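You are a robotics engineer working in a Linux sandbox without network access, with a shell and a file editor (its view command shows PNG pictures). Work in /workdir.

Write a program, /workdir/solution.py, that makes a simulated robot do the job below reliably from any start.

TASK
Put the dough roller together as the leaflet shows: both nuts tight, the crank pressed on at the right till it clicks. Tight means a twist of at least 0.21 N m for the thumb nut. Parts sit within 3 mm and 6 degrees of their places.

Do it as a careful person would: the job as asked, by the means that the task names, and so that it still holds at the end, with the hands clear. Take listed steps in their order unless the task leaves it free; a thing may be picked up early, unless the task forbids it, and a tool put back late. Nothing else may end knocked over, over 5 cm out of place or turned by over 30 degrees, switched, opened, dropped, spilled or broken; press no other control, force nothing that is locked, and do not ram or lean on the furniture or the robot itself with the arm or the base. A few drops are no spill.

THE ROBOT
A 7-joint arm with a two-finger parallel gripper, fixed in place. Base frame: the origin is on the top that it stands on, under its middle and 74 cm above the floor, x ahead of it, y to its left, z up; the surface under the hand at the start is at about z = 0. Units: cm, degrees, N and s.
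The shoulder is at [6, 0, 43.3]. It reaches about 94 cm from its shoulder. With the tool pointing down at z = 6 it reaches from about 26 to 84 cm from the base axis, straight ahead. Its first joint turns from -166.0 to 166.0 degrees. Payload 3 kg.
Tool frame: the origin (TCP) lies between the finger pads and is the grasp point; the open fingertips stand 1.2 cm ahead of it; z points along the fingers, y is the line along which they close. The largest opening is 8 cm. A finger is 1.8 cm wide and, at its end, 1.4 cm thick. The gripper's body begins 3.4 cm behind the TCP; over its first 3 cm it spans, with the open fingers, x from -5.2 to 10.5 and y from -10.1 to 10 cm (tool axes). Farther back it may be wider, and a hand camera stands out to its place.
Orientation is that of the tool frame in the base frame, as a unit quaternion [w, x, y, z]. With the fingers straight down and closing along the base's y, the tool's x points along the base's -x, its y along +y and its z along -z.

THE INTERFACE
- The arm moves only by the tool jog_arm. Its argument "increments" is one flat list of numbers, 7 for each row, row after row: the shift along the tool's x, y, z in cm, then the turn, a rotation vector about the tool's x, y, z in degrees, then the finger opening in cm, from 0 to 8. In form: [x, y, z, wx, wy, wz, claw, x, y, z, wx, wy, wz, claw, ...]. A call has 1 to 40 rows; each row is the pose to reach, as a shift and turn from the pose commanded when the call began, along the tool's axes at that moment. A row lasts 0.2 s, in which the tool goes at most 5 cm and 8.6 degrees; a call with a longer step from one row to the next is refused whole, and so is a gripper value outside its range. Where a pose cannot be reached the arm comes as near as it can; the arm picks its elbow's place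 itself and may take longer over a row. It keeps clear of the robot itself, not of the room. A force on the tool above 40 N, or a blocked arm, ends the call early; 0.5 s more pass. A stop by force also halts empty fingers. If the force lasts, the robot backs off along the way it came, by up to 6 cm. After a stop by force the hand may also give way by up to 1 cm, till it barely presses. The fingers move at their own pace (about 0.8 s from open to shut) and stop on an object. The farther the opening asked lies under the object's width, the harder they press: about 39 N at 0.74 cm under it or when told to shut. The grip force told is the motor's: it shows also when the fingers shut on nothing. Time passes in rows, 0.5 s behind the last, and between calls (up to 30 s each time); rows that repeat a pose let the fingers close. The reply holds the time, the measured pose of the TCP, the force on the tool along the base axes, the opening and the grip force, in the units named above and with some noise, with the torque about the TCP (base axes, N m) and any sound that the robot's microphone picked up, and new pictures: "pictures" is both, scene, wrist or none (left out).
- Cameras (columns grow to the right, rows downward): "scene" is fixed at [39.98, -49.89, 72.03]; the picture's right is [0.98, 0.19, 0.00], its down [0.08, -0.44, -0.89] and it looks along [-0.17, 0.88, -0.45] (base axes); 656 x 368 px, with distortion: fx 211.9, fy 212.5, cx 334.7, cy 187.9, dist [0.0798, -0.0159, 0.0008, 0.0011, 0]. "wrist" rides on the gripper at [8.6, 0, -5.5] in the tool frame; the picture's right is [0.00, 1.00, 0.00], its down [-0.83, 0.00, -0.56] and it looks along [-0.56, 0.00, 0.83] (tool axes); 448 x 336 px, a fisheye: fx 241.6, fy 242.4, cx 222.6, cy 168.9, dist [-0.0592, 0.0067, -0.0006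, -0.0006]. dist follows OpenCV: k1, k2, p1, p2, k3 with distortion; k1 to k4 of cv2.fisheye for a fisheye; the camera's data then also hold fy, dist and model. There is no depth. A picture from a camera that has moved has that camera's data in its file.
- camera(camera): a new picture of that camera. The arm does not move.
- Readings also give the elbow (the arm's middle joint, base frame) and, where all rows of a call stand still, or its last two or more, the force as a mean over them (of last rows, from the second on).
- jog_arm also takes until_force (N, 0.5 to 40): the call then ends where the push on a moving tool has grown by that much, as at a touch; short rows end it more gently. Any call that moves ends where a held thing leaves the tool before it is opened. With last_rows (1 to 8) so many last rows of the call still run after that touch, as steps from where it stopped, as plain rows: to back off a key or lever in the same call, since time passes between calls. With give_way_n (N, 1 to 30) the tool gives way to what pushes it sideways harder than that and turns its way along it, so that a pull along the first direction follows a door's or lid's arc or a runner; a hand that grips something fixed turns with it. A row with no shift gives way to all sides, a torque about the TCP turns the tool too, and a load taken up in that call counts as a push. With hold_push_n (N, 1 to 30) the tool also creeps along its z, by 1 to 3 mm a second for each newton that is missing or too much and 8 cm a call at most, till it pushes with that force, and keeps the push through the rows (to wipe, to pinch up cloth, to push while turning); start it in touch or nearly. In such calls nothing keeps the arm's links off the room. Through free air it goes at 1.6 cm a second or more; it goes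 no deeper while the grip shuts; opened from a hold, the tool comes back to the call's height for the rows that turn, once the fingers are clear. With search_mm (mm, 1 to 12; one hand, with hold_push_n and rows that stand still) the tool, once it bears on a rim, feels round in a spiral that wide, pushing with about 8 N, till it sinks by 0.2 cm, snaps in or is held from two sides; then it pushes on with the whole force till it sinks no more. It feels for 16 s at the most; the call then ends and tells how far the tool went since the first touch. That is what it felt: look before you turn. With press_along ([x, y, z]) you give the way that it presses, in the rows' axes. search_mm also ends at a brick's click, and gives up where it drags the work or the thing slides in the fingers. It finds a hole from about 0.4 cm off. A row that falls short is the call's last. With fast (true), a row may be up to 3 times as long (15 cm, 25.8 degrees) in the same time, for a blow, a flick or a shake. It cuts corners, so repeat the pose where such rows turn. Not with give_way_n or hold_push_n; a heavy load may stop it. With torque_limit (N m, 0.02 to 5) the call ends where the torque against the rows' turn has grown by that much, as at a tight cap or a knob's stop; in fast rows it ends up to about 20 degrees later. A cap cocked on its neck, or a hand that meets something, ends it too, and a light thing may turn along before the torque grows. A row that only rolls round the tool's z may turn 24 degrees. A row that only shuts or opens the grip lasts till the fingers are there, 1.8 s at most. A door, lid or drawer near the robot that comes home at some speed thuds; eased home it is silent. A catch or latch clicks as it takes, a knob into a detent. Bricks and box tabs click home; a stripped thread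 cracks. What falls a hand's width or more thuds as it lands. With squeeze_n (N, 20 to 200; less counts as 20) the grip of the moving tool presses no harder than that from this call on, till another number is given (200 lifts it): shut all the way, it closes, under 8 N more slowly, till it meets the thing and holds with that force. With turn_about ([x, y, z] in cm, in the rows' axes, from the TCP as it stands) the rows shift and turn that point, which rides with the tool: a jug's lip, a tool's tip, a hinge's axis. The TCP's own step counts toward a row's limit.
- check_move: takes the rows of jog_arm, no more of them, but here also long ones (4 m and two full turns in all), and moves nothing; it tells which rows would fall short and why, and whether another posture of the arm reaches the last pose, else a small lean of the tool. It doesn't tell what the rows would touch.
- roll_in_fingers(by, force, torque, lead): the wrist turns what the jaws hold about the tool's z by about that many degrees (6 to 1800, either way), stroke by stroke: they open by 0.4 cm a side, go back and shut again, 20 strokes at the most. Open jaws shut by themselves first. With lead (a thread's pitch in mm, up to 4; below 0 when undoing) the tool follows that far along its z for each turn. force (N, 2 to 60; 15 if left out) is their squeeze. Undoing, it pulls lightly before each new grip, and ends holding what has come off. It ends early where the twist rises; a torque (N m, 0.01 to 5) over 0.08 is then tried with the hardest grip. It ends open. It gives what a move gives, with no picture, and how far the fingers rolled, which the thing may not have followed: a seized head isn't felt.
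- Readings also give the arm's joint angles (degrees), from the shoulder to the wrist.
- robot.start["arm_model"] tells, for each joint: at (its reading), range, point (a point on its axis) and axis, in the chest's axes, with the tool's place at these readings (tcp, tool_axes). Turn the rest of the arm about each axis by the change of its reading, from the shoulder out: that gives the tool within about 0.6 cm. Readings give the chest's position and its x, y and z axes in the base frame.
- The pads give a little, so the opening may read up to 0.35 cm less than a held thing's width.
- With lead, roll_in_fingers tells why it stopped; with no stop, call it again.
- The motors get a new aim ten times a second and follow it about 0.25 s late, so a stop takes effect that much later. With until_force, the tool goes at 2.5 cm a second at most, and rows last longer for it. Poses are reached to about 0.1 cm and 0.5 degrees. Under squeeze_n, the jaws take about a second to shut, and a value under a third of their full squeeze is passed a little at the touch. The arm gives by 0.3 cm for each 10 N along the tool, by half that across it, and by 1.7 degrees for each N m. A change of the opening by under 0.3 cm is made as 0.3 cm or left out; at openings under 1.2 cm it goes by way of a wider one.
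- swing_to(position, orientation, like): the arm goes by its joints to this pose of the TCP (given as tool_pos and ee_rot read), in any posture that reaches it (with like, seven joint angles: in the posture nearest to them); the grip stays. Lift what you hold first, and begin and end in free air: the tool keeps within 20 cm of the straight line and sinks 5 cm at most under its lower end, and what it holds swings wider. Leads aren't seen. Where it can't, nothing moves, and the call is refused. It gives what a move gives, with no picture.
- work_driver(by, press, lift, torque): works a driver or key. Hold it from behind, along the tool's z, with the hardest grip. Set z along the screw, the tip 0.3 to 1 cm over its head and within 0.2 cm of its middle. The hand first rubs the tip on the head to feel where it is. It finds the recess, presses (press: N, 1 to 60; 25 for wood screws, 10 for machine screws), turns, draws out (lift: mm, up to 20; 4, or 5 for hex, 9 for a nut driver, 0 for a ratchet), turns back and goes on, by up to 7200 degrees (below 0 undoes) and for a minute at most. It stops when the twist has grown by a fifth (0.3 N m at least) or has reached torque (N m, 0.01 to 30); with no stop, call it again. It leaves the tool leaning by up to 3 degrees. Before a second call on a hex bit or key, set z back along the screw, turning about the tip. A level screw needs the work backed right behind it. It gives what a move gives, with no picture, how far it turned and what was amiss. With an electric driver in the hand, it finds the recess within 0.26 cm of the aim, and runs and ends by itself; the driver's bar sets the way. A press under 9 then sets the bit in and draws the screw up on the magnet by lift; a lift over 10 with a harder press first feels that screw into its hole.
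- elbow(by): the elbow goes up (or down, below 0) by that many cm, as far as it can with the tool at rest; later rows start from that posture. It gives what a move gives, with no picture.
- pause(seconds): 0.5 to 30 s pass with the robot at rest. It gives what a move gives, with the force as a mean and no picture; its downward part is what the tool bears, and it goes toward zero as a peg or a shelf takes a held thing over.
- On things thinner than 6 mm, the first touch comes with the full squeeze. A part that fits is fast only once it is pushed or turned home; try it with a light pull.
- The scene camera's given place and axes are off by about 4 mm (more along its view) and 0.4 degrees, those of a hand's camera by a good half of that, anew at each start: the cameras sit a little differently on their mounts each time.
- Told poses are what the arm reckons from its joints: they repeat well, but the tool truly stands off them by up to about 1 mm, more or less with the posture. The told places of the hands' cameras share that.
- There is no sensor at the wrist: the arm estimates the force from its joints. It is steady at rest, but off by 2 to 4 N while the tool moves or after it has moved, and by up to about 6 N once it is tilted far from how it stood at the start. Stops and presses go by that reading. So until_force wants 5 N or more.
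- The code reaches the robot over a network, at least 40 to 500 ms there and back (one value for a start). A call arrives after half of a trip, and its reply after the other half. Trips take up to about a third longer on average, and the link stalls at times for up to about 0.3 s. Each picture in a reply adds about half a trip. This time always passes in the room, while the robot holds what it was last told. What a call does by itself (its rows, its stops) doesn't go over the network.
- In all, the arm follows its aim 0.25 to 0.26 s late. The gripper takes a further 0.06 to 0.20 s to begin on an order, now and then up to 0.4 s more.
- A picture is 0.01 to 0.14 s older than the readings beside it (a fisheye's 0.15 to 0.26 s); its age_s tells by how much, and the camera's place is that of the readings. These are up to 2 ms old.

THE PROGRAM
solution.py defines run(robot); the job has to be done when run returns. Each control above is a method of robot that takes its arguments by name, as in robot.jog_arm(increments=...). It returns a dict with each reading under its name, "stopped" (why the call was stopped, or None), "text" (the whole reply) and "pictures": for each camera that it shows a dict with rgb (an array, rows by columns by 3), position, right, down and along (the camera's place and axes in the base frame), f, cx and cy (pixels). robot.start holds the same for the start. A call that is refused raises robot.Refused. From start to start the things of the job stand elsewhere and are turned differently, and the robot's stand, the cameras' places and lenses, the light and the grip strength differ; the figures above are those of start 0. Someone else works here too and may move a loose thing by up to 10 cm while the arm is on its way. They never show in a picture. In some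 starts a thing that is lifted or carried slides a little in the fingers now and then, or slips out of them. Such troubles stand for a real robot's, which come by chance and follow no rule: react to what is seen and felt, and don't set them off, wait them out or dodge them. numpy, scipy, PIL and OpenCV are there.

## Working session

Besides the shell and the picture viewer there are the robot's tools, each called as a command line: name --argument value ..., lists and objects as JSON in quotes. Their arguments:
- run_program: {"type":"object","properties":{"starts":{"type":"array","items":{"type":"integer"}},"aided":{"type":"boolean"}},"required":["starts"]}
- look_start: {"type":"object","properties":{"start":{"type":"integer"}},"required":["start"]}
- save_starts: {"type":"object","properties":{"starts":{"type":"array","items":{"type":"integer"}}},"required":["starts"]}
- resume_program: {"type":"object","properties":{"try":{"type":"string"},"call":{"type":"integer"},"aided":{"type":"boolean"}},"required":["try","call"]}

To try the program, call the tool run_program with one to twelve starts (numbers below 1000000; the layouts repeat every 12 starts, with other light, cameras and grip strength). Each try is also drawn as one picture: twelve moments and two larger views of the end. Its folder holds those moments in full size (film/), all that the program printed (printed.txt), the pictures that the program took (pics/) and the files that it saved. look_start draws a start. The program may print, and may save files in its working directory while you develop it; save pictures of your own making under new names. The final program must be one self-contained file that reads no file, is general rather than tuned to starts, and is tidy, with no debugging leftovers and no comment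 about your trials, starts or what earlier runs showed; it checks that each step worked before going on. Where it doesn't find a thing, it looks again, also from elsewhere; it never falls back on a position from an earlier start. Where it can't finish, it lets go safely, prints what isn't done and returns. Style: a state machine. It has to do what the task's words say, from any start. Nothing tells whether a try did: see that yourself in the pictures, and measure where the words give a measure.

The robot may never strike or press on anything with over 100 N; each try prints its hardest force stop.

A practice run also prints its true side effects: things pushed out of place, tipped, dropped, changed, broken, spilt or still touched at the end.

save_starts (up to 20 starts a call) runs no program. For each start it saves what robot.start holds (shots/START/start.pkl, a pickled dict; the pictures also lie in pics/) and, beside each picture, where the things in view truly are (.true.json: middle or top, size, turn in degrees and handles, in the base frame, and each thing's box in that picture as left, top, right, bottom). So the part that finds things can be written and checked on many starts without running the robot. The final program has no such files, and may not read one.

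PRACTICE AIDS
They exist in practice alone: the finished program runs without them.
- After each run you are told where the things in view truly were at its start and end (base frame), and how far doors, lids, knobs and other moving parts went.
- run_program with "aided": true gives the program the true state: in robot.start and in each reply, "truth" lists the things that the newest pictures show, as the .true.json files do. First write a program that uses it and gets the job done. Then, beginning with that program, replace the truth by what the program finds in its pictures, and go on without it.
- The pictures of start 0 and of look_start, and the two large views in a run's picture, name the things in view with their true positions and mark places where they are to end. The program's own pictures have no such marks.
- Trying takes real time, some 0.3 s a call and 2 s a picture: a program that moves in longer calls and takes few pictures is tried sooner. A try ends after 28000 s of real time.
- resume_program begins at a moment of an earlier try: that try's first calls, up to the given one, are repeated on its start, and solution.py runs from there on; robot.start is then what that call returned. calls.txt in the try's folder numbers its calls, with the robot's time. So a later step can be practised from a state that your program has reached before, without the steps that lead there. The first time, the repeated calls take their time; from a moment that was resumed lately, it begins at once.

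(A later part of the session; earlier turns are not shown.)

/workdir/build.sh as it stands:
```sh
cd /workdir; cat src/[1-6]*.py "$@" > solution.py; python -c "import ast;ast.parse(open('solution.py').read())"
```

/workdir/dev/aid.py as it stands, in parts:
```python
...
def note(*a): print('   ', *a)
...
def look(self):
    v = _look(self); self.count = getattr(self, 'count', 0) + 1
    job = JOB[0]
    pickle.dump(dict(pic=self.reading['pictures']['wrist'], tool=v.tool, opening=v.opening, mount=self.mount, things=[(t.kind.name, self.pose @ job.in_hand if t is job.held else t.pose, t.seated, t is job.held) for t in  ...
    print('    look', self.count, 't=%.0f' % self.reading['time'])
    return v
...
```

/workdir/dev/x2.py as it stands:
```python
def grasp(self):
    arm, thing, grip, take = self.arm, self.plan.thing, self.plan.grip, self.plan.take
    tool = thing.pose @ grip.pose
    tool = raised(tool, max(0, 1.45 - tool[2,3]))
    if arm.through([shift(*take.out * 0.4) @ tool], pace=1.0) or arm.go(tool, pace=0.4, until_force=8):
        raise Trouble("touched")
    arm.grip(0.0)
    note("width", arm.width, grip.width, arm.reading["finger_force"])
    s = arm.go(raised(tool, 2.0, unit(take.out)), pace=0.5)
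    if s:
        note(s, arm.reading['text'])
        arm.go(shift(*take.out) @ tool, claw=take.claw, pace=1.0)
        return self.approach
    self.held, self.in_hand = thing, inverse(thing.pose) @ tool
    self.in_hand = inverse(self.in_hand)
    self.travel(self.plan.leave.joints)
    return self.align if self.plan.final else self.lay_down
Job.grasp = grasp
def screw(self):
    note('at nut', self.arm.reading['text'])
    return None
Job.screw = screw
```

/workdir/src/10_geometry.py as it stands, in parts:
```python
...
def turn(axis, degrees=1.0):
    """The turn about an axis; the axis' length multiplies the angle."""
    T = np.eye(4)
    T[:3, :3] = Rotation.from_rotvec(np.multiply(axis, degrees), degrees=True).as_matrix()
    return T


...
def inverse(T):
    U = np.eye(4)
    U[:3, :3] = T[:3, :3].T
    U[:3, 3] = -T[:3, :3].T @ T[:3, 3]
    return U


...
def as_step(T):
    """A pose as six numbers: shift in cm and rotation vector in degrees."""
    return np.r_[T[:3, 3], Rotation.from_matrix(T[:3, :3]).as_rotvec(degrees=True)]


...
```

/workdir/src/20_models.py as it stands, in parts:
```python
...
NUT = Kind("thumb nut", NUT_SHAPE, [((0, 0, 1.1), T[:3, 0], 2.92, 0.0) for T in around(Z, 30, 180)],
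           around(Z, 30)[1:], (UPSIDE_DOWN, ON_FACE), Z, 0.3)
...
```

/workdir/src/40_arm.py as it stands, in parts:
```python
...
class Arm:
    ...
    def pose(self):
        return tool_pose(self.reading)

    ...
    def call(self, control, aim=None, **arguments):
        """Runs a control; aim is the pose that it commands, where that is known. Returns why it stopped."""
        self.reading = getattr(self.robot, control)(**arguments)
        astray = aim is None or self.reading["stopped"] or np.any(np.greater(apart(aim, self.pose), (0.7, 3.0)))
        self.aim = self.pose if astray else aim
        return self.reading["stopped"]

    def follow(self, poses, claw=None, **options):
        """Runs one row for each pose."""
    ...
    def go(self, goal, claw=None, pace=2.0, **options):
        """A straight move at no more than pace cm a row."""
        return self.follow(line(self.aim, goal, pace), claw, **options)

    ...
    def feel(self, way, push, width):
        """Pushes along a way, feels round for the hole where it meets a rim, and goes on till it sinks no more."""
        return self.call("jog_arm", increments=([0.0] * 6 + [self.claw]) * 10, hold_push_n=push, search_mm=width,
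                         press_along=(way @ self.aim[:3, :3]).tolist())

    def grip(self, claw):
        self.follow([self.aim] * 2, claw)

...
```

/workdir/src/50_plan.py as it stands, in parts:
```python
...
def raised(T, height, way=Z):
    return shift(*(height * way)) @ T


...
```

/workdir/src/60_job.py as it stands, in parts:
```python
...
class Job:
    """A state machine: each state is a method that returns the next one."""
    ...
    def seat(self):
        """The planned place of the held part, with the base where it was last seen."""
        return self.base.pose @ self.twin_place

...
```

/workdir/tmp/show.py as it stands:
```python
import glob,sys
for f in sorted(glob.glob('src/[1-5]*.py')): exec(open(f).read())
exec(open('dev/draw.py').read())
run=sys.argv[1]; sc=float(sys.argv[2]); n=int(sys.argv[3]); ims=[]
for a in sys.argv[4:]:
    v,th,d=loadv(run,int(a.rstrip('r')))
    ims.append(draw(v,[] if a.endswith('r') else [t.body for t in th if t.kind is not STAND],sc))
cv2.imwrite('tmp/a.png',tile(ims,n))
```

```bash
cd /workdir && head -24 runs/018_start0/printed.txt | cut -c1-250; python tmp/show.py 018_start0 1.5 2 41 42 43r 44r
```

```text
resuming /workdir/runs/017_start0/s_465.6_009-screw.pkl
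    tool seat [56.13 16.46 12.63]
    stopped in row 12: the force on the tool changed by as much as was asked; the commanded pose now lies on the row's line, as far along as the tool got [ 0.01 -0.01  0.78] [ 1.1 -1.1  0.4]
    look 41 t=471
    TRUTH {'name': 'thumb nut', 'centre': [56.1, 16.4, 12.7], 'size': [3.0, 3.0, 1.6], 'yaw': -119.0, 'tilt': 0, 'foot_top_z': [11.9, 13.5]}
    time: 476.7
tool_pos: [56.13, 16.45, 13.41]
ee_rot: [0.0, 0.027, 1.0, -0.001]
force: [0.6, -1.1, 1.1]
mean force: [-0.33, -1.68, 8.13]
torque: [-0.03, 0.05, 0.05]
grip_width: 2.92
finger_force: 38.9
joint angles: [19.6, 28.9, -1.3, 130.1, 1.4, 21.1, 20.3]
elbow: [27.2, 7.4, 67.0]
joints allow a turn about the tool's z of: [140.0, -270.0]
the tool went since the first touch: [-0.01, 0.0, 0.0]
chest position: [0.0, -0.01, 43.3]
chest axes: [[1.0, 0.0, 0.0], [0.0, 1.0, 0.0], [0.0, 0.0, 1.0]]
stopped in row 10: it sank and bears again, or is held from two sides; the commanded pose is now the measured one
    look 42 t=478
    TRUTH {'name': 'thumb nut', 'centre': [56.1, 16.4, 12.7], 'size': [3.0, 3.0, 1.6], 'yaw': -119.0, 'tilt': 0, 'foot_top_z': [11.9, 13.5]}
    time: 506.6
tool_pos: [56.13, 16.43, 13.28]
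```

View /workdir/tmp/a.png

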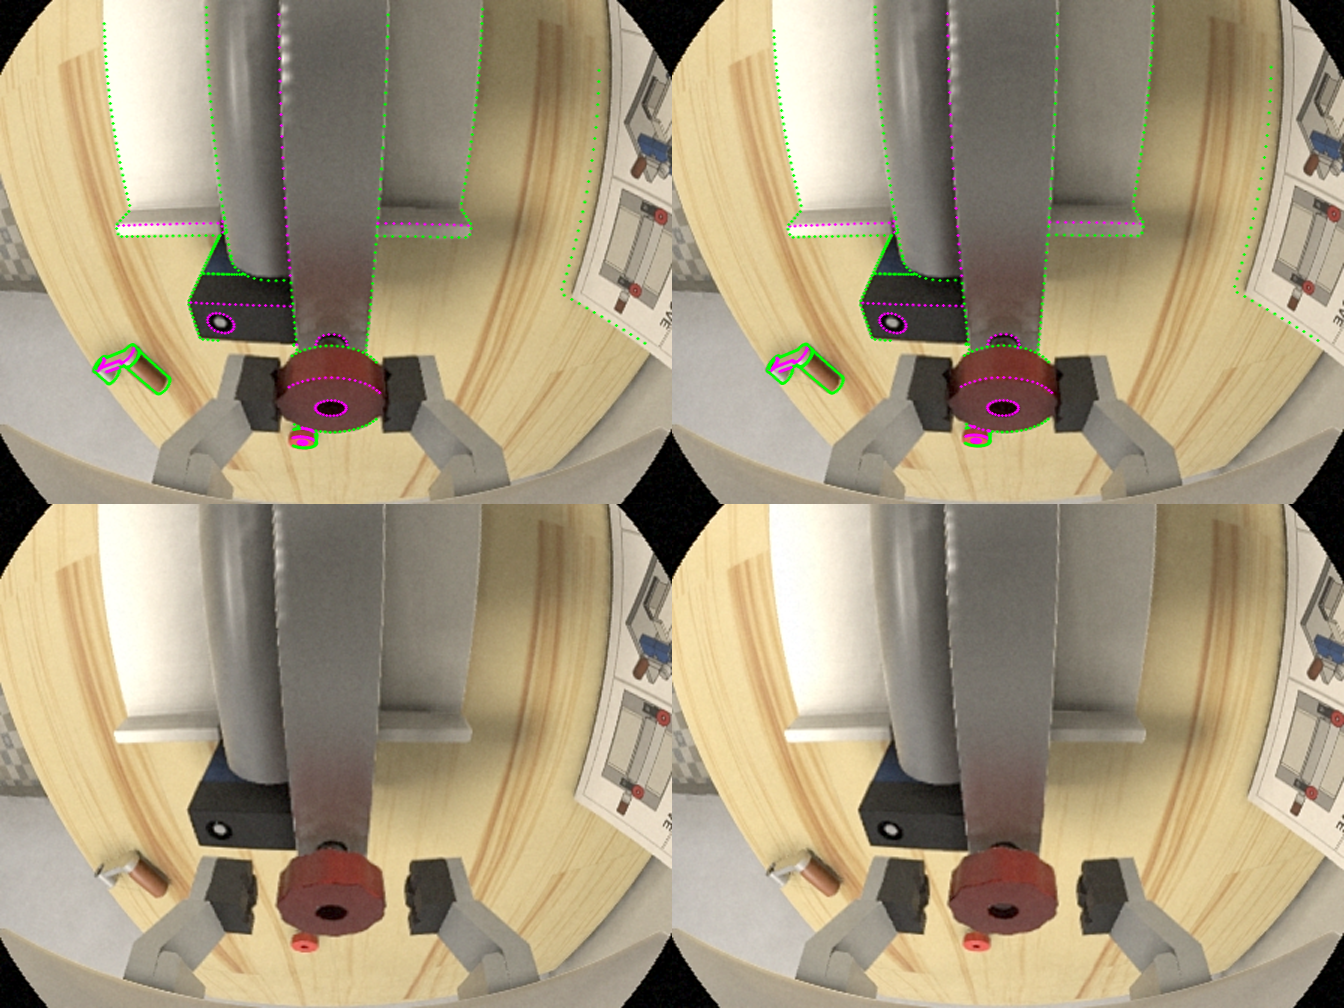

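```bash
cd /workdir && cat > dev/x3.py <<'EOF'
def tz(self):
    for t in self.arm.reading.get('truth') or []:
        if t['name']=='thumb nut' and t['centre'][2]>5: note('TRUTH', t)
def brief(r): return {k:v for k,v in r.items() if k not in ('text','pictures','truth','joint angles','elbow','chest position','chest axes','ee_rot','force')}
def screw(self):
    arm = self.arm
    tool = self.seat() @ inverse(self.in_hand)
    note('tool seat', tool[:3,3])
    arm.go(raised(tool, 2.2), pace=0.5)
    s = arm.go(raised(tool, 0.3), pace=0.15, until_force=6)
    note(s, arm.pose[:3,3]-tool[:3,3], arm.force)
    for k in range(4):
        s=arm.call('roll_in_fingers', by=1800, lead=1.25, torque=0.3)
        note(brief(arm.reading))
        arm.claw=arm.width
        arm.look(); tz(self)
        if s: break
    return self.after
def after(self):
    arm=self.arm
    arm.go(raised(arm.aim,4),pace=1)
    return self.verify
Job.screw = screw; Job.after=after
EOF
sh build.sh dev/aid.py dev/aid2.py dev/x2.py dev/x3.py; rm runs/018_start0/s_*
```

```text
(no output)
```

resume_program --try "017_start0" --call 231 --aided true

```text
start 0: the program ran to its end; ended at 894 s after 60 calls; force stops 0; side effects: roller crank is still touched; picture: runs/019_start0/film.png
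truly, at the start (base frame, cm): roller base middle [47.9, 14.9, 6.5], turned -3.0 degrees; bearing block middle [27.1, 5.9, 1.9], turned 10.0 degrees; bearing block middle [19.7, -0.2, 1.9], turned 22.0 degrees; bearing block middle [60.8, 7.8, 1.9], turned 12.0 degrees; bearing block middle [67.8, 9.7, 1.9], turned -18.0 degrees; plain roller middle [22.0, 17.3, 2.3], turned 72.0 degrees; drive roller middle [25.5, 24.8, 2.3], turned -108.0 degrees; dough shelf middle [40.0, -6.1, 3.1], turned 0.0 degrees; top block middle [62.3, 16.7, 0.8], turned -10.0 degrees; dough shelf middle [55.9, -2.5, 3.1], turned -13.0 degrees; top block middle [69.0, 17.3, 0.8], turned -22.0 degrees; tie bar middle [72.3, 25.9, 0.4], turned 18.0 degrees; thumb nut middle [83.2, 11.9, 0.8], turned -1.0 degrees; thumb nut middle [76.5, 12.7, 0.8], turned 16.0 degrees; roller crank middle [73.0, -4.5, 1.1], turned 115.0 degrees
truly, at the end (base frame, cm): roller base middle [47.9, 14.9, 6.5], turned -3.0 degrees; bearing block middle [56.0, 14.6, 6.9], turned -2.0 degrees; bearing block middle [39.7, 15.3, 6.9], turned -3.0 degrees; bearing block middle [39.8, 15.3, 3.2], turned -3.0 degrees; bearing block middle [56.0, 14.5, 3.2], turned 177.0 degrees; plain roller middle [47.9, 14.9, 4.4], turned -93.0 degrees; drive roller middle [48.8, 14.8, 8.1], turned 88.0 degrees; dough shelf middle [47.6, 10.2, 4.5], turned -3.0 degrees; top block middle [39.7, 15.4, 9.6], turned -3.0 degrees; dough shelf middle [48.2, 19.6, 4.5], turned -3.0 degrees; top block middle [56.0, 14.5, 9.6], turned -3.0 degrees; tie bar middle [47.9, 16.8, 10.8], turned -3.0 degrees; thumb nut middle [39.9, 17.2, 12.0], turned 141.0 degrees; thumb nut middle [56.1, 16.4, 12.0], turned -144.0 degrees; roller crank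 middle [62.6, 16.9, 8.2], turned 87.0 degrees; roller leaflet middle [43.2, 43.5, 13.3], turned 4.0 degrees
  -4.  ]
left thumb nut fin r69 w 2.92 [0.  0.  1.3] lean 0 cam+0 short 0.0 cost 0.1 0.0 0.2
    look 48 t=683
    locate thumb nut sup 0.87 seen 58 [-0.11  0.11 -0.   -0.   -0.    4.  ]
    width 2.92 2.92 38.8
    look 49 t=697
    base  sup 0.82 seen 437 [-0.04  0.01 -0.   -0.02  0.    0.1 ]
    held thumb nut sup 0.97 seen 41 [ 0.14 -0.09  0.03 -0.01  0.04 -0.  ]
    tool seat [39.99 17.25 12.65]
    stopped in row 11: the force on the tool changed by as much as was asked; the commanded pose now lies on the row's line, as far along as the tool got [-0.03 -0.04  0.78] [-1.1 -1.6  0. ]
    {'stopped': None, 'time': 766.2, 'tool_pos': [39.97, 17.28, 13.0], 'mean force': [-0.14, -0.47, 0.07], 'torque': [0.01, 0.03, 0.08], 'grip_width': 4.52, 'finger_force': 0.1, 'fingers rolled': 1020.0, 'strokes': 7}
    look 50 t=767
    TRUTH {'name': 'thumb nut', 'centre': [39.9, 17.2, 12.4], 'size': [3.0, 3.0, 1.6], 'yaw': -131.0, 'tilt': 0, 'foot_top_z': [11.6, 13.2]}
    TRUTH {'name': 'thumb nut', 'centre': [56.1, 16.4, 12.0], 'size': [3.0, 3.0, 1.6], 'yaw': -144.0, 'tilt': 0, 'foot_top_z': [11.2, 12.8]}
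    {'stopped': None, 'time': 830.0, 'tool_pos': [39.96, 17.25, 12.64], 'mean force': [-0.64, -0.25, -0.24], 'torque': [0.0, -0.08, -0.11], 'grip_width': 4.52, 'finger_force': 0.0, 'fingers rolled': 900.0, 'strokes': 6}
    look 51 t=831
    TRUTH {'name': 'thumb nut', 'centre': [39.9, 17.2, 12.1], 'size': [3.0, 3.0, 1.6], 'yaw': 48.0, 'tilt': 0, 'foot_top_z': [11.3, 12.9]}
    {'stopped': 'the twist at the wrist rose to the torque asked for', 'time': 867.7, 'tool_pos': [39.98, 17.23, 12.52], 'mean force': [1.05, -0.36, -0.27], 'torque': [0.06, 0.15, -0.17], 'grip_width': 4.56, 'finger_force': 0.1, 'fingers rolled': 261.0, 'strokes': 4}
    look 52 t=869
    TRUTH {'name': 'thumb nut', 'centre': [39.9, 17.2, 12.0], 'size': [3.0, 3.0, 1.6], 'yaw': 141.0, 'tilt': 0, 'foot_top_z': [11.2, 12.8]}
    TRUTH {'name': 'thumb nut', 'centre': [56.1, 16.4, 12.0], 'size': [3.0, 3.0, 1.6], 'yaw': -144.0, 'tilt': 0, 'foot_top_z': [11.2, 12.8]}
    look 53 t=872
    verify thumb nut sup 0.88 seen 83 [-0.01  0.04  0.03 -0.13 -0.14 -0.  ]
crank fin r73 w 2.16 [2.1  0.   0.49] lean 12 cam+1 short 0.0 cost 0.8 0.4 0.1
    look 54 t=879
    locate crank sup 0.54 seen 152 [-0.03 -0.12  0.    0.    0.   -0.02]
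    width 2.1 2.16 38.5
    look 55 t=894
    base  sup 0.56 seen 211 [ 0.   -0.02  0.06  0.   -0.03 -0.04]
    held crank sup 0.87 seen 113 [ 0.11 -0.08 -0.15 -0.34 -0.22  0.11]
```

```bash
cd /workdir && head -22 runs/019_start0/printed.txt | cut -c1-290; tail -2 runs/019_start0/calls.txt; python tmp/show.py 019_start0 1.5 2 52r 53 54 55
```

```text
resuming /workdir/runs/017_start0/s_465.6_009-screw.pkl
    tool seat [56.13 16.46 12.63]
    stopped in row 11: the force on the tool changed by as much as was asked; the commanded pose now lies on the row's line, as far along as the tool got [ 0.01 -0.02  0.78] [-0.3 -1.3  0.6]
    {'stopped': None, 'time': 535.6, 'tool_pos': [56.14, 16.42, 13.14], 'mean force': [0.46, 0.17, -0.22], 'torque': [-0.16, 0.01, 0.03], 'grip_width': 4.52, 'finger_force': 0.1, 'fingers rolled': 1020.0, 'strokes': 7}
    look 41 t=537
    TRUTH {'name': 'thumb nut', 'centre': [56.1, 16.4, 12.4], 'size': [3.0, 3.0, 1.6], 'yaw': -55.0, 'tilt': 0, 'foot_top_z': [11.6, 13.2]}
    {'stopped': None, 'time': 600.1, 'tool_pos': [56.18, 16.5, 12.85], 'mean force': [-1.05, -1.19, -1.84], 'torque': [0.08, -0.06, 0.04], 'grip_width': 4.56, 'finger_force': 0.1, 'fingers rolled': 900.0, 'strokes': 6}
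    look 42 t=601
    TRUTH {'name': 'thumb nut', 'centre': [56.1, 16.4, 12.1], 'size': [3.0, 3.0, 1.6], 'yaw': 130.0, 'tilt': 0, 'foot_top_z': [11.3, 12.9]}
    {'stopped': 'the twist at the wrist rose to the torque asked for', 'time': 637.1, 'tool_pos': [56.21, 16.46, 12.79], 'mean force': [0.87, 0.22, 0.11], 'torque': [-0.15, 0.26, -0.06], 'grip_width': 4.48, 'finger_force': 0.0, 'fingers rolled': 261.0, 'strokes': 4}
    look 43 t=638
    TRUTH {'name': 'thumb nut', 'centre': [56.1, 16.4, 12.0], 'size': [3.0, 3.0, 1.6], 'yaw': -144.0, 'tilt': 0, 'foot_top_z': [11.2, 12.8]}
    look 44 t=641
    verify thumb nut sup 0.86 seen 82 [ 0.03 -0.02  0.02  0.04  0.09 -0.  ]
left thumb nut STG r84 w 2.92 [-0.05 -0.09  1.59] lean 12 cam-1 short 0.0 cost 0.5 0.0 0.0
    look 45 t=651
    locate thumb nut sup 0.88 seen 59 [-0.01 -0.05  0.    0.   -0.   -4.  ]
    width 2.92 2.92 38.8
    look 46 t=664
    held thumb nut sup 0.88 seen 29 [-0.06  0.13 -0.11 -0.01  0.19 -0.  ]
    look 47 t=673
    locate thumb nut sup 0.86 seen 60 [ 0.1   0.02 -0.    0.   -0.   -4.  ]
290 892.9 s jog_arm
291 893.9 s jog_arm
```

View /workdir/tmp/a.png

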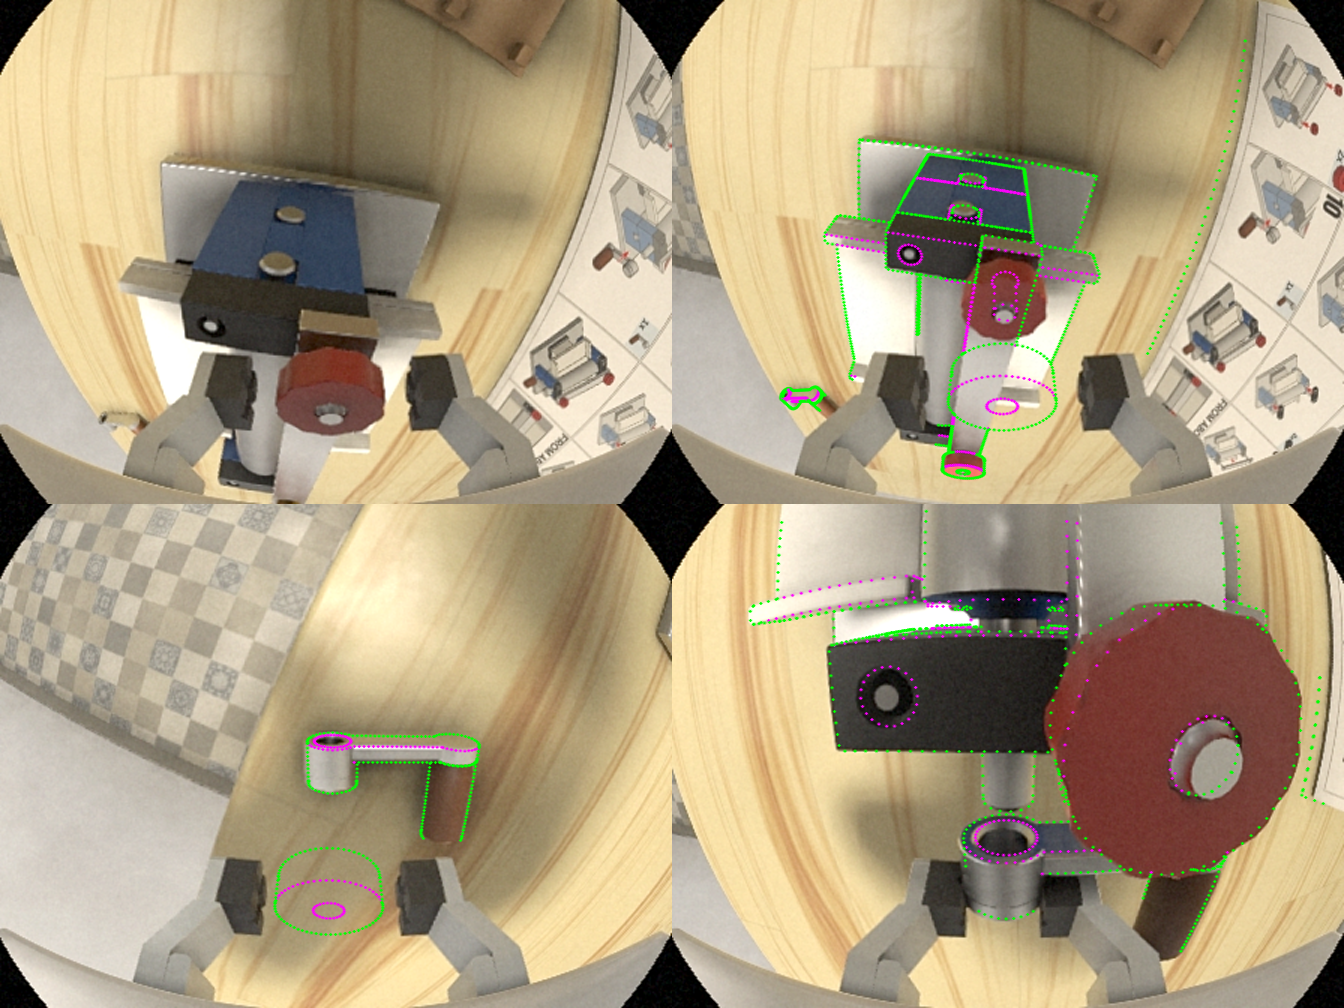

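```bash
cd /workdir && sed -n 232,243p runs/019_start0/calls.txt; ls runs/019_start0 | grep ^s_; cat > dev/x4.py <<'EOF'
def tz(self):
    return [(t['yaw'],t['foot_top_z'][0]) for t in self.arm.reading.get('truth') or [] if t['name'] in('thumb nut','roller base') and t['centre'][2]>5]
def after(self):
    arm=self.arm
    def tq():
        v=[]
        for k in range(3):
            arm.call('pause',arm.aim,seconds=0.5); v.append(arm.reading['torque'][2])
        return np.array(v)
    note('open',tq())
    arm.grip(0); a0=arm.aim; p0=arm.pose
    note('shut',tq(),arm.width)
    for a in (2,4,6,9,12,15,20,25,30,40,50,60):
        s=arm.follow([a0@turn(Z,a-(a>20)*5),a0@turn(Z,a)],pictures='wrist'); t=tz(self)
        note(a,'%.1f'%as_step(inverse(p0)@arm.pose)[5],tq(),t,s,arm.reading.get('sound'), '%.2f'%arm.width)
    arm.grip(4.5)
    note('open',tq())
Job.after=after
RESUME='after'
EOF
sh build.sh dev/aid.py dev/aid2.py dev/x4.py
```

```text
232 466.9 s jog_arm
233 469.9 s jog_arm
234 535.6 s roll_in_fingers
235 536.6 s jog_arm
236 600.1 s roll_in_fingers
237 601.0 s jog_arm
238 637.1 s roll_in_fingers
239 638.0 s jog_arm
240 639.9 s jog_arm
241 640.9 s jog_arm
242 646.1 s jog_arm
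243 649.0 s swing_to
s_465.6_001-screw.pkl
s_638.0_002-after.pkl
s_639.9_003-verify.pkl
s_640.9_004-choose.pkl
s_640.9_005-approach.pkl
s_651.4_006-grasp.pkl
s_663.5_007-lay_down.pkl
s_673.3_008-choose.pkl
s_673.3_009-approach.pkl
s_683.4_010-grasp.pkl
s_696.0_011-align.pkl
s_697.0_012-screw.pkl
s_868.6_013-after.pkl
s_870.5_014-verify.pkl
s_871.5_015-choose.pkl
s_871.5_016-approach.pkl
s_879.2_017-grasp.pkl
s_892.9_018-align.pkl
s_893.9_019-press.pkl
```

resume_program --try "019_start0" --call 239 --aided true

```text
start 0: the program ran to its end; ended at 713 s after 59 calls; force stops 0; side effects: none; picture: runs/020_start0/film.png
truly, at the start (base frame, cm): roller base middle [47.9, 14.9, 6.5], turned -3.0 degrees; bearing block middle [27.1, 5.9, 1.9], turned 10.0 degrees; bearing block middle [19.7, -0.2, 1.9], turned 22.0 degrees; bearing block middle [60.8, 7.8, 1.9], turned 12.0 degrees; bearing block middle [67.8, 9.7, 1.9], turned -18.0 degrees; plain roller middle [22.0, 17.3, 2.3], turned 72.0 degrees; drive roller middle [25.5, 24.8, 2.3], turned -108.0 degrees; dough shelf middle [40.0, -6.1, 3.1], turned 0.0 degrees; top block middle [62.3, 16.7, 0.8], turned -10.0 degrees; dough shelf middle [55.9, -2.5, 3.1], turned -13.0 degrees; top block middle [69.0, 17.3, 0.8], turned -22.0 degrees; tie bar middle [72.3, 25.9, 0.4], turned 18.0 degrees; thumb nut middle [83.2, 11.9, 0.8], turned -1.0 degrees; thumb nut middle [76.5, 12.7, 0.8], turned 16.0 degrees; roller crank middle [73.0, -4.5, 1.1], turned 115.0 degrees
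truly, at the end (base frame, cm): roller base middle [47.9, 14.9, 6.5], turned -3.0 degrees; bearing block middle [56.0, 14.6, 6.9], turned -3.0 degrees; bearing block middle [39.8, 15.3, 7.0], turned -3.0 degrees; bearing block middle [39.8, 15.3, 3.3], turned -3.0 degrees; bearing block middle [56.0, 14.5, 3.2], turned 177.0 degrees; plain roller middle [47.9, 14.9, 4.4], turned -93.0 degrees; drive roller middle [48.8, 14.9, 8.1], turned 88.0 degrees; dough shelf middle [47.7, 10.2, 4.5], turned -3.0 degrees; top block middle [39.8, 15.4, 9.6], turned -3.0 degrees; dough shelf middle [48.2, 19.6, 4.5], turned -3.0 degrees; top block middle [56.0, 14.5, 9.6], turned -4.0 degrees; tie bar middle [48.0, 16.9, 10.8], turned -3.0 degrees; thumb nut middle [83.2, 11.9, 0.8], turned -1.0 degrees; thumb nut middle [56.1, 16.4, 12.0], turned -165.0 degrees; roller crank middle [73.0, -4.5, 1.1], turned 115.0 degrees; roller leaflet middle [43.2, 43.5, 13.3], turned 4.0 degrees
resuming /workdir/runs/019_start0/s_638.0_002-after.pkl
    open [-0.08 -0.08 -0.08]
    shut [-0.03 -0.15 -0.13] 2.84
    2 1.2 [ 0.01  0.21 -0.05] [(-3.0, 0.0), (-145.0, 11.2)] None None 2.84
    4 3.3 [-0.03 -0.11 -0.09] [(-3.0, 0.0), (-147.0, 11.2)] None None 2.84
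    6 5.2 [ 0.12 -0.02  0.14] [(-3.0, 0.0), (-148.0, 11.2)] None None 2.84
    9 8.1 [-0.03  0.34  0.23] [(-3.0, 0.0), (-151.0, 11.2)] None None 2.84
    12 11.0 [0.35 0.24 0.01] [(-3.0, 0.0), (-153.0, 11.2)] None None 2.84
    15 14.0 [0.09 0.08 0.29] [(-3.0, 0.0), (-156.0, 11.2)] None None 2.84
    20 18.7 [0.49 0.05 0.19] [(-3.0, 0.0), (-160.0, 11.2)] None None 2.84
    25 23.3 [0.37 0.25 0.16] [(-3.0, 0.0), (-163.0, 11.2)] None None 2.88
    30 28.8 [0.1  0.07 0.2 ] [(-3.0, 0.0), (-164.0, 11.2)] None None 2.90
    40 39.2 [ 0.15 -0.14 -0.09] [(-3.0, 0.0), (-165.0, 11.2)] None None 2.92
    50 49.5 [-0.08 -0.06 -0.22] [(-3.0, 0.0), (-165.0, 11.2)] None None 2.84
    60 58.5 [0.1  0.09 0.19] [(-3.0, 0.0), (-165.0, 11.2)] None None 2.88
    open [0.08 0.09 0.09]
```

```bash
cd /workdir && rm runs/020_start0/s_*; cat > dev/x4.py <<'EOF'
def tz(self):
    return [t['yaw'] for t in self.arm.reading.get('truth') or [] if t['name'] in('thumb nut',) and t['centre'][2]>5]
def after(self):
    arm=self.arm
    def tq(n=12):
        v=[]
        for k in range(n):
            arm.call('pause',arm.aim,seconds=0.5); v.append((arm.reading['torque'][2],as_step(inverse(arm.aim)@arm.pose)[5],arm.reading['joint angles'][6]))
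        v=np.array(v)
        return 'tq %.3f +- %.3f lag %.2f +- %.2f'%(v[:,0].mean(),v[:,0].std(),v[:,1].mean(),v[:,1].std())
    note('open',tq(3))
    arm.grip(0); a0=arm.aim; p0=arm.pose
    note('shut',tq(),arm.width)
    for a in (-3,-10,-30,-60,-90,-80,-70,-60,-50,-40,-30,-20,-10,0,5,10,15,20,24,28):
        s=arm.go(a0@turn(Z,a),pace=.5); arm.follow([arm.aim],pictures='wrist'); t=tz(self)
        note(a,tq(),t,s,arm.reading.get('sound'), '%.2f'%arm.width)
    arm.grip(4.5)
    note('open',tq(3))
Job.after=after
RESUME='after'
EOF
sh build.sh dev/aid.py dev/aid2.py dev/x4.py
```

```text
(no output)
```

resume_program --try "019_start0" --call 239 --aided true

```text
start 0: the program ran to its end; ended at 1019 s after 300 calls; force stops 0; side effects: none; picture: runs/021_start0/film.png
truly, at the start (base frame, cm): roller base middle [47.9, 14.9, 6.5], turned -3.0 degrees; bearing block middle [27.1, 5.9, 1.9], turned 10.0 degrees; bearing block middle [19.7, -0.2, 1.9], turned 22.0 degrees; bearing block middle [60.8, 7.8, 1.9], turned 12.0 degrees; bearing block middle [67.8, 9.7, 1.9], turned -18.0 degrees; plain roller middle [22.0, 17.3, 2.3], turned 72.0 degrees; drive roller middle [25.5, 24.8, 2.3], turned -108.0 degrees; dough shelf middle [40.0, -6.1, 3.1], turned 0.0 degrees; top block middle [62.3, 16.7, 0.8], turned -10.0 degrees; dough shelf middle [55.9, -2.5, 3.1], turned -13.0 degrees; top block middle [69.0, 17.3, 0.8], turned -22.0 degrees; tie bar middle [72.3, 25.9, 0.4], turned 18.0 degrees; thumb nut middle [83.2, 11.9, 0.8], turned -1.0 degrees; thumb nut middle [76.5, 12.7, 0.8], turned 16.0 degrees; roller crank middle [73.0, -4.5, 1.1], turned 115.0 degrees
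truly, at the end (base frame, cm): roller base middle [47.9, 14.9, 6.5], turned -3.0 degrees; bearing block middle [56.0, 14.6, 6.9], turned -3.0 degrees; bearing block middle [39.8, 15.3, 7.0], turned -3.0 degrees; bearing block middle [39.8, 15.3, 3.3], turned -3.0 degrees; bearing block middle [56.0, 14.5, 3.2], turned 177.0 degrees; plain roller middle [47.9, 14.9, 4.4], turned -93.0 degrees; drive roller middle [48.8, 14.9, 8.1], turned 88.0 degrees; dough shelf middle [47.7, 10.2, 4.5], turned -3.0 degrees; top block middle [39.8, 15.4, 9.6], turned -3.0 degrees; dough shelf middle [48.2, 19.6, 4.5], turned -3.0 degrees; top block middle [56.0, 14.5, 9.6], turned -3.0 degrees; tie bar middle [48.0, 16.9, 10.8], turned -3.0 degrees; thumb nut middle [83.2, 11.9, 0.8], turned -1.0 degrees; thumb nut middle [56.1, 16.4, 12.0], turned -166.0 degrees; roller crank middle [73.0, -4.5, 1.1], turned 115.0 degrees; roller leaflet middle [43.2, 43.5, 13.3], turned 4.0 degrees
resuming /workdir/runs/019_start0/s_638.0_002-after.pkl
    open tq -0.080 +- 0.000 lag 0.00 +- 0.00
    shut tq -0.021 +- 0.113 lag 0.00 +- 0.00 2.84
    -3 tq 0.022 +- 0.125 lag -0.15 +- 0.00 [-141.0] None None 2.84
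    -10 tq -0.013 +- 0.163 lag -0.26 +- 0.05 [-134.0] None None 2.84
    -30 tq 0.016 +- 0.012 lag -0.36 +- 0.00 [-114.0] None None 2.84
    -60 tq -0.091 +- 0.017 lag -0.03 +- 0.03 [-84.0] None None 2.84
    -90 tq -0.051 +- 0.014 lag -0.42 +- 0.05 [-54.0] None None 2.84
    -80 tq 0.108 +- 0.014 lag -0.31 +- 0.00 [-64.0] None None 2.84
    -70 tq -0.045 +- 0.019 lag -0.30 +- 0.04 [-74.0] None None 2.84
    -60 tq 0.062 +- 0.016 lag -0.26 +- 0.00 [-84.0] None None 2.84
    -50 tq -0.075 +- 0.006 lag -0.22 +- 0.00 [-94.0] None None 2.84
    -40 tq -0.093 +- 0.007 lag -0.36 +- 0.00 [-104.0] None None 2.84
    -30 tq 0.058 +- 0.015 lag -0.36 +- 0.00 [-114.0] None None 2.84
    -20 tq -0.089 +- 0.034 lag -0.24 +- 0.00 [-124.0] None None 2.84
    -10 tq -0.017 +- 0.093 lag -0.33 +- 0.04 [-134.0] None None 2.84
    0 tq 0.007 +- 0.131 lag -0.45 +- 0.00 [-143.0] None None 2.84
    5 tq 0.086 +- 0.121 lag -0.47 +- 0.03 [-147.0] None None 2.84
    10 tq 0.113 +- 0.149 lag -0.50 +- 0.00 [-152.0] None None 2.84
    15 tq 0.113 +- 0.137 lag -0.56 +- 0.00 [-156.0] None None 2.84
    20 tq 0.172 +- 0.146 lag -0.67 +- 0.06 [-161.0] None None 2.84
    24 tq 0.151 +- 0.138 lag -0.51 +- 0.03 [-164.0] None None 2.84
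    28 tq 0.100 +- 0.133 lag -0.71 +- 0.00 [-165.0] None None 2.88
    open tq -0.067 +- 0.012 lag -0.25 +- 0.00
```

```bash
cd /workdir && rm runs/021_start0/s_*; cat > dev/x4.py <<'EOF'
def tz(self):
    return [t['yaw'] for t in self.arm.reading.get('truth') or [] if t['name'] in('thumb nut',) and t['centre'][2]>5]
def after(self):
    arm=self.arm
    arm.grip(0); a0=arm.aim; p0=arm.pose
    for lim in (0.06,0.1,0.15,0.2,0.25,0.3,0.35,0.4,0.5,0.6,0.8):
        arm.go(a0@turn(Z,-45),pace=1)
        s=arm.follow([a0@turn(Z,a) for a in range(-43,37,2)],torque_limit=lim,pictures='wrist'); t=tz(self)
        note(lim,'%.1f'%as_step(inverse(p0)@arm.pose)[5],arm.reading['torque'][2],t,s and s[:70],arm.reading.get('sound'), '%.2f'%arm.width)
    arm.grip(4.5)
Job.after=after
RESUME='after'
EOF
sh build.sh dev/aid.py dev/aid2.py dev/x4.py
```

```text
(no output)
```

resume_program --try "019_start0" --call 239 --aided true

```text
start 0: the program ran to its end; ended at 737 s after 24 calls; force stops 0; side effects: none; picture: runs/022_start0/film.png
truly, at the start (base frame, cm): roller base middle [47.9, 14.9, 6.5], turned -3.0 degrees; bearing block middle [27.1, 5.9, 1.9], turned 10.0 degrees; bearing block middle [19.7, -0.2, 1.9], turned 22.0 degrees; bearing block middle [60.8, 7.8, 1.9], turned 12.0 degrees; bearing block middle [67.8, 9.7, 1.9], turned -18.0 degrees; plain roller middle [22.0, 17.3, 2.3], turned 72.0 degrees; drive roller middle [25.5, 24.8, 2.3], turned -108.0 degrees; dough shelf middle [40.0, -6.1, 3.1], turned 0.0 degrees; top block middle [62.3, 16.7, 0.8], turned -10.0 degrees; dough shelf middle [55.9, -2.5, 3.1], turned -13.0 degrees; top block middle [69.0, 17.3, 0.8], turned -22.0 degrees; tie bar middle [72.3, 25.9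, 0.4], turned 18.0 degrees; thumb nut middle [83.2, 11.9, 0.8], turned -1.0 degrees; thumb nut middle [76.5, 12.7, 0.8], turned 16.0 degrees; roller crank middle [73.0, -4.5, 1.1], turned 115.0 degrees
truly, at the end (base frame, cm): roller base middle [47.9, 14.9, 6.5], turned -3.0 degrees; bearing block middle [56.0, 14.6, 6.9], turned -3.0 degrees; bearing block middle [39.8, 15.3, 7.0], turned -3.0 degrees; bearing block middle [39.8, 15.3, 3.3], turned -3.0 degrees; bearing block middle [56.0, 14.5, 3.2], turned 177.0 degrees; plain roller middle [47.9, 14.9, 4.4], turned -93.0 degrees; drive roller middle [48.8, 14.9, 8.1], turned 88.0 degrees; dough shelf middle [47.7, 10.2, 4.5], turned -3.0 degrees; top block middle [39.8, 15.4, 9.6], turned -3.0 degrees; dough shelf middle [48.2, 19.6, 4.5], turned -3.0 degrees; top block middle [56.0, 14.5, 9.6], turned -4.0 degrees; tie bar middle [48.0, 16.9, 10.8], turned -3.0 degrees; thumb nut middle [83.2, 11.9, 0.8], turned -1.0 degrees; thumb nut middle [56.1, 16.4, 12.0], turned -164.0 degrees; roller crank middle [73.0, -4.5, 1.1], turned 115.0 degrees; roller leaflet middle [43.2, 43.5, 13.3], turned 4.0 degrees
resuming /workdir/runs/019_start0/s_638.0_002-after.pkl
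    0.06 -26.2 -0.18 [-118.0] stopped in row 11: the torque grew by the amount asked; the commanded  None 2.84
    0.1 -27.3 0.09 [-117.0] stopped in row 10: the torque grew by the amount asked; the commanded  None 2.84
    0.15 -12.3 -0.14 [-132.0] stopped in row 17: the torque grew by the amount asked; the commanded  None 2.84
    0.2 -23.1 -0.06 [-121.0] stopped in row 13: the torque grew by the amount asked; the commanded  None 2.84
    0.25 -15.6 -0.06 [-129.0] stopped in row 17: the torque grew by the amount asked; the commanded  None 2.84
    0.3 -7.8 -0.17 [-136.0] stopped in row 20: the torque grew by the amount asked; the commanded  None 2.84
    0.35 -10.7 -0.03 [-133.0] stopped in row 18: the torque grew by the amount asked; the commanded  None 2.84
    0.4 -7.0 -0.26 [-137.0] stopped in row 20: the torque grew by the amount asked; the commanded  None 2.84
    0.5 13.5 -0.17 [-156.0] stopped in row 31: the torque grew by the amount asked; the commanded  None 2.84
    0.6 9.4 -0.38 [-153.0] stopped in row 29: the torque grew by the amount asked; the commanded  None 2.84
    0.8 33.7 0.44 [-164.0] None None 2.92
```

```bash
cd /workdir && rm runs/022_start0/s_*; cat > dev/x4.py <<'EOF'
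def tz(self):
    return [t['yaw'] for t in self.arm.reading.get('truth') or [] if t['name'] in('thumb nut',) and t['centre'][2]>5]
def after(self):
    arm=self.arm
    arm.grip(0); a0=arm.aim; p0=arm.pose
    for A in (-60,-30,-20,-10,0,7,14,19,23):
        v=[]
        for k in range(16):
            arm.follow([a0@turn(Z,a) for a in (A-5,A-10,A-15,A-15,A-12,A-8,A-4,A)])
            v.append((arm.reading['torque'][2],as_step(inverse(arm.aim)@arm.pose)[5]))
        v=np.array(v); arm.follow([arm.aim],pictures='wrist')
        note(A,tz(self),'tq %.3f +- %.3f lag %.2f +- %.2f'%(v[:,0].mean(),v[:,0].std(),v[:,1].mean(),v[:,1].std()),'%.2f'%arm.width)
    arm.grip(4.5)
Job.after=after
RESUME='after'
EOF
sh build.sh dev/aid.py dev/aid2.py dev/x4.py
```

```text
(no output)
```

resume_program --try "019_start0" --call 239 --aided true

```text
start 0: the program crashed; ended at 640 s after 2 calls; force stops 0; side effects: roller nut1 is still touched; picture: runs/023_start0/film.png
truly, at the start (base frame, cm): roller base middle [47.9, 14.9, 6.5], turned -3.0 degrees; bearing block middle [27.1, 5.9, 1.9], turned 10.0 degrees; bearing block middle [19.7, -0.2, 1.9], turned 22.0 degrees; bearing block middle [60.8, 7.8, 1.9], turned 12.0 degrees; bearing block middle [67.8, 9.7, 1.9], turned -18.0 degrees; plain roller middle [22.0, 17.3, 2.3], turned 72.0 degrees; drive roller middle [25.5, 24.8, 2.3], turned -108.0 degrees; dough shelf middle [40.0, -6.1, 3.1], turned 0.0 degrees; top block middle [62.3, 16.7, 0.8], turned -10.0 degrees; dough shelf middle [55.9, -2.5, 3.1], turned -13.0 degrees; top block middle [69.0, 17.3, 0.8], turned -22.0 degrees; tie bar middle [72.3, 25.9, 0.4], turned 18.0 degrees; thumb nut middle [83.2, 11.9, 0.8], turned -1.0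 degrees; thumb nut middle [76.5, 12.7, 0.8], turned 16.0 degrees; roller crank middle [73.0, -4.5, 1.1], turned 115.0 degrees
truly, at the end (base frame, cm): roller base middle [47.9, 14.9, 6.5], turned -3.0 degrees; bearing block middle [56.0, 14.6, 6.9], turned -3.0 degrees; bearing block middle [39.8, 15.3, 7.0], turned -3.0 degrees; bearing block middle [39.8, 15.3, 3.3], turned -3.0 degrees; bearing block middle [56.0, 14.5, 3.2], turned 177.0 degrees; plain roller middle [47.9, 14.9, 4.4], turned -93.0 degrees; drive roller middle [48.8, 14.8, 8.1], turned 88.0 degrees; dough shelf middle [47.7, 10.2, 4.5], turned -3.0 degrees; top block middle [39.8, 15.4, 9.6], turned -3.0 degrees; dough shelf middle [48.2, 19.6, 4.5], turned -3.0 degrees; top block middle [56.0, 14.5, 9.6], turned -3.0 degrees; tie bar middle [48.0, 16.9, 10.8], turned -3.0 degrees; thumb nut middle [83.2, 11.9, 0.8], turned -1.0 degrees; thumb nut middle [56.1, 16.4, 12.0], turned -144.0 degrees; roller crank middle [73.0, -4.5, 1.1], turned 115.0 degrees; roller leaflet middle [43.2, 43.5, 13.3], turned 4.0 degrees
resuming /workdir/runs/019_start0/s_638.0_002-after.pkl
Traceback (most recent call last):
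  File "solution.py", line 1279, in run
    state = job.advance(state) if hasattr(job, 'advance') else state()
                                                               ~~~~~^^
  File "solution.py", line 1316, in after
    arm.follow([a0@turn(Z,a) for a in (A-5,A-10,A-15,A-15,A-12,A-8,A-4,A)])
    ~~~~~~~~~~^^^^^^^^^^^^^^^^^^^^^^^^^^^^^^^^^^^^^^^^^^^^^^^^^^^^^^^^^^^^^
  File "solution.py", line 759, in follow
    if self.call("jog_arm", part[-1], increments=rows.ravel().tolist(), **options):
       ~~~~~~~~~^^^^^^^^^^^^^^^^^^^^^^^^^^^^^^^^^^^^^^^^^^^^^^^^^^^^^^^^^^^^^^^^^^
  File "solution.py", line 748, in call
    self.reading = getattr(self.robot, control)(**arguments)
                   ~~~~~~~~~~~~~~~~~~~~~~~~~~~~^^^^^^^^^^^^^
Refused: row 1 steps farther than a row can; nothing moved
```

```bash
cd /workdir && rm runs/023_start0/s_*; sed -i 's/        v=\[\]/        v=[]; arm.go(a0@turn(Z,A),pace=1)/' dev/x4.py; sh build.sh dev/aid.py dev/aid2.py dev/x4.py
```

```text
(no output)
```

resume_program --try "019_start0" --call 239 --aided true

```text
start 0: the program ran to its end; ended at 1006 s after 164 calls; force stops 0; side effects: none; picture: runs/024_start0/film.png
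truly, at the start (base frame, cm): roller base middle [47.9, 14.9, 6.5], turned -3.0 degrees; bearing block middle [27.1, 5.9, 1.9], turned 10.0 degrees; bearing block middle [19.7, -0.2, 1.9], turned 22.0 degrees; bearing block middle [60.8, 7.8, 1.9], turned 12.0 degrees; bearing block middle [67.8, 9.7, 1.9], turned -18.0 degrees; plain roller middle [22.0, 17.3, 2.3], turned 72.0 degrees; drive roller middle [25.5, 24.8, 2.3], turned -108.0 degrees; dough shelf middle [40.0, -6.1, 3.1], turned 0.0 degrees; top block middle [62.3, 16.7, 0.8], turned -10.0 degrees; dough shelf middle [55.9, -2.5, 3.1], turned -13.0 degrees; top block middle [69.0, 17.3, 0.8], turned -22.0 degrees; tie bar middle [72.3, 25.9, 0.4], turned 18.0 degrees; thumb nut middle [83.2, 11.9, 0.8], turned -1.0 degrees; thumb nut middle [76.5, 12.7, 0.8], turned 16.0 degrees; roller crank middle [73.0, -4.5, 1.1], turned 115.0 degrees
truly, at the end (base frame, cm): roller base middle [47.9, 14.9, 6.5], turned -3.0 degrees; bearing block middle [56.0, 14.6, 6.9], turned -3.0 degrees; bearing block middle [39.7, 15.3, 7.0], turned -3.0 degrees; bearing block middle [39.8, 15.3, 3.3], turned -3.0 degrees; bearing block middle [56.0, 14.5, 3.2], turned 177.0 degrees; plain roller middle [47.9, 14.9, 4.4], turned -93.0 degrees; drive roller middle [48.8, 14.9, 8.1], turned 88.0 degrees; dough shelf middle [47.7, 10.2, 4.5], turned -3.0 degrees; top block middle [39.8, 15.4, 9.6], turned -3.0 degrees; dough shelf middle [48.2, 19.6, 4.5], turned -3.0 degrees; top block middle [56.0, 14.5, 9.6], turned -4.0 degrees; tie bar middle [47.9, 16.9, 10.8], turned -3.0 degrees; thumb nut middle [83.2, 11.9, 0.8], turned -1.0 degrees; thumb nut middle [56.1, 16.4, 12.0], turned -163.0 degrees; roller crank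 middle [73.0, -4.5, 1.1], turned 115.0 degrees; roller leaflet middle [43.2, 43.5, 13.3], turned 4.0 degrees
resuming /workdir/runs/019_start0/s_638.0_002-after.pkl
    -60 [-84.0] tq -0.026 +- 0.055 lag -0.27 +- 0.12 2.84
    -30 [-114.0] tq 0.041 +- 0.066 lag -0.44 +- 0.10 2.84
    -20 [-124.0] tq 0.099 +- 0.058 lag -0.50 +- 0.06 2.84
    -10 [-133.0] tq 0.143 +- 0.075 lag -0.58 +- 0.11 2.84
    0 [-143.0] tq 0.157 +- 0.093 lag -0.77 +- 0.10 2.84
    7 [-150.0] tq 0.306 +- 0.094 lag -0.97 +- 0.07 2.84
    14 [-156.0] tq 0.409 +- 0.106 lag -1.23 +- 0.20 2.84
    19 [-160.0] tq 0.503 +- 0.083 lag -1.62 +- 0.11 2.84
    23 [-163.0] tq 0.584 +- 0.100 lag -1.70 +- 0.09 2.84
```

```bash
cd /workdir && rm runs/024_start0/s_*
cat > dev/x5.py <<'EOF'
def tz(self):
    return [(t['name'],t['centre'],t['yaw'],t.get('tilt')) for t in self.arm.reading.get('truth') or [] if t['name'] in('roller crank','roller base','drive roller')]
def brief(r): return {k:v for k,v in r.items() if k not in ('text','pictures','truth','joint angles','elbow','chest position','chest axes','ee_rot','force','tool_pos','joints allow a turn about the tool\'s z of','time','finger_force')}
def press(self):
    arm=self.arm
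    tool = self.seat() @ inverse(self.in_hand); way=self.base.pose[:3,0]
    rel=lambda: (arm.pose[:3,3]-tool[:3,3])@self.base.pose[:3,:3]
    arm.go(raised(tool,1.7,way),pace=.4); arm.look(); note(rel(),tz(self))
    s=arm.go(raised(tool,-.2,way),pace=.12,until_force=6); arm.look(); note(s,rel(),tz(self))
    for push in (8,12,16,20,25):
        arm.feel(-way,push,3); r=brief(arm.reading); arm.look(); note(push,rel(),r,tz(self))
        if r.get('sound'): break
    return self.after
def after(self): return None
Job.press=press; Job.after=after
EOF
sh build.sh dev/aid.py dev/aid2.py dev/x5.py
```

```text
(no output)
```

resume_program --try "019_start0" --call 291 --aided true

```text
start 0: the program crashed; ended at 893 s after 0 calls; force stops 0; side effects: roller crank is still touched; picture: runs/025_start0/film.png
truly, at the start (base frame, cm): roller base middle [47.9, 14.9, 6.5], turned -3.0 degrees; bearing block middle [27.1, 5.9, 1.9], turned 10.0 degrees; bearing block middle [19.7, -0.2, 1.9], turned 22.0 degrees; bearing block middle [60.8, 7.8, 1.9], turned 12.0 degrees; bearing block middle [67.8, 9.7, 1.9], turned -18.0 degrees; plain roller middle [22.0, 17.3, 2.3], turned 72.0 degrees; drive roller middle [25.5, 24.8, 2.3], turned -108.0 degrees; dough shelf middle [40.0, -6.1, 3.1], turned 0.0 degrees; top block middle [62.3, 16.7, 0.8], turned -10.0 degrees; dough shelf middle [55.9, -2.5, 3.1], turned -13.0 degrees; top block middle [69.0, 17.3, 0.8], turned -22.0 degrees; tie bar middle [72.3, 25.9, 0.4], turned 18.0 degrees; thumb nut middle [83.2, 11.9, 0.8], turned -1.0 degrees; thumb nut middle [76.5, 12.7, 0.8], turned 16.0 degrees; roller crank middle [73.0, -4.5, 1.1], turned 115.0 degrees
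truly, at the end (base frame, cm): roller base middle [47.9, 14.9, 6.5], turned -3.0 degrees; bearing block middle [56.0, 14.6, 6.9], turned -2.0 degrees; bearing block middle [39.7, 15.3, 6.9], turned -3.0 degrees; bearing block middle [39.8, 15.3, 3.2], turned -3.0 degrees; bearing block middle [56.0, 14.5, 3.2], turned 177.0 degrees; plain roller middle [47.9, 14.9, 4.4], turned -93.0 degrees; drive roller middle [48.8, 14.8, 8.1], turned 88.0 degrees; dough shelf middle [47.6, 10.2, 4.5], turned -3.0 degrees; top block middle [39.7, 15.4, 9.6], turned -3.0 degrees; dough shelf middle [48.2, 19.6, 4.5], turned -3.0 degrees; top block middle [56.0, 14.5, 9.6], turned -3.0 degrees; tie bar middle [47.9, 16.8, 10.8], turned -3.0 degrees; thumb nut middle [39.9, 17.2, 12.0], turned 123.0 degrees; thumb nut middle [56.1, 16.4, 12.0], turned -144.0 degrees; roller crank middle [62.5, 17.0, 8.2], turned 87.0 degrees; roller leaflet middle [43.2, 43.5, 13.3], turned 4.0 degrees
Traceback (most recent call last):
  File "solution.py", line 1269, in run
    f = [x for x in f if os.path.dirname(x) == os.path.dirname(f[-1])][0]
        ~~~~~~~~~~~~~~~~~~~~~~~~~~~~~~~~~~~~~~~~~~~~~~~~~~~~~~~~~~~~~~^^^
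IndexError: list index out of range
```

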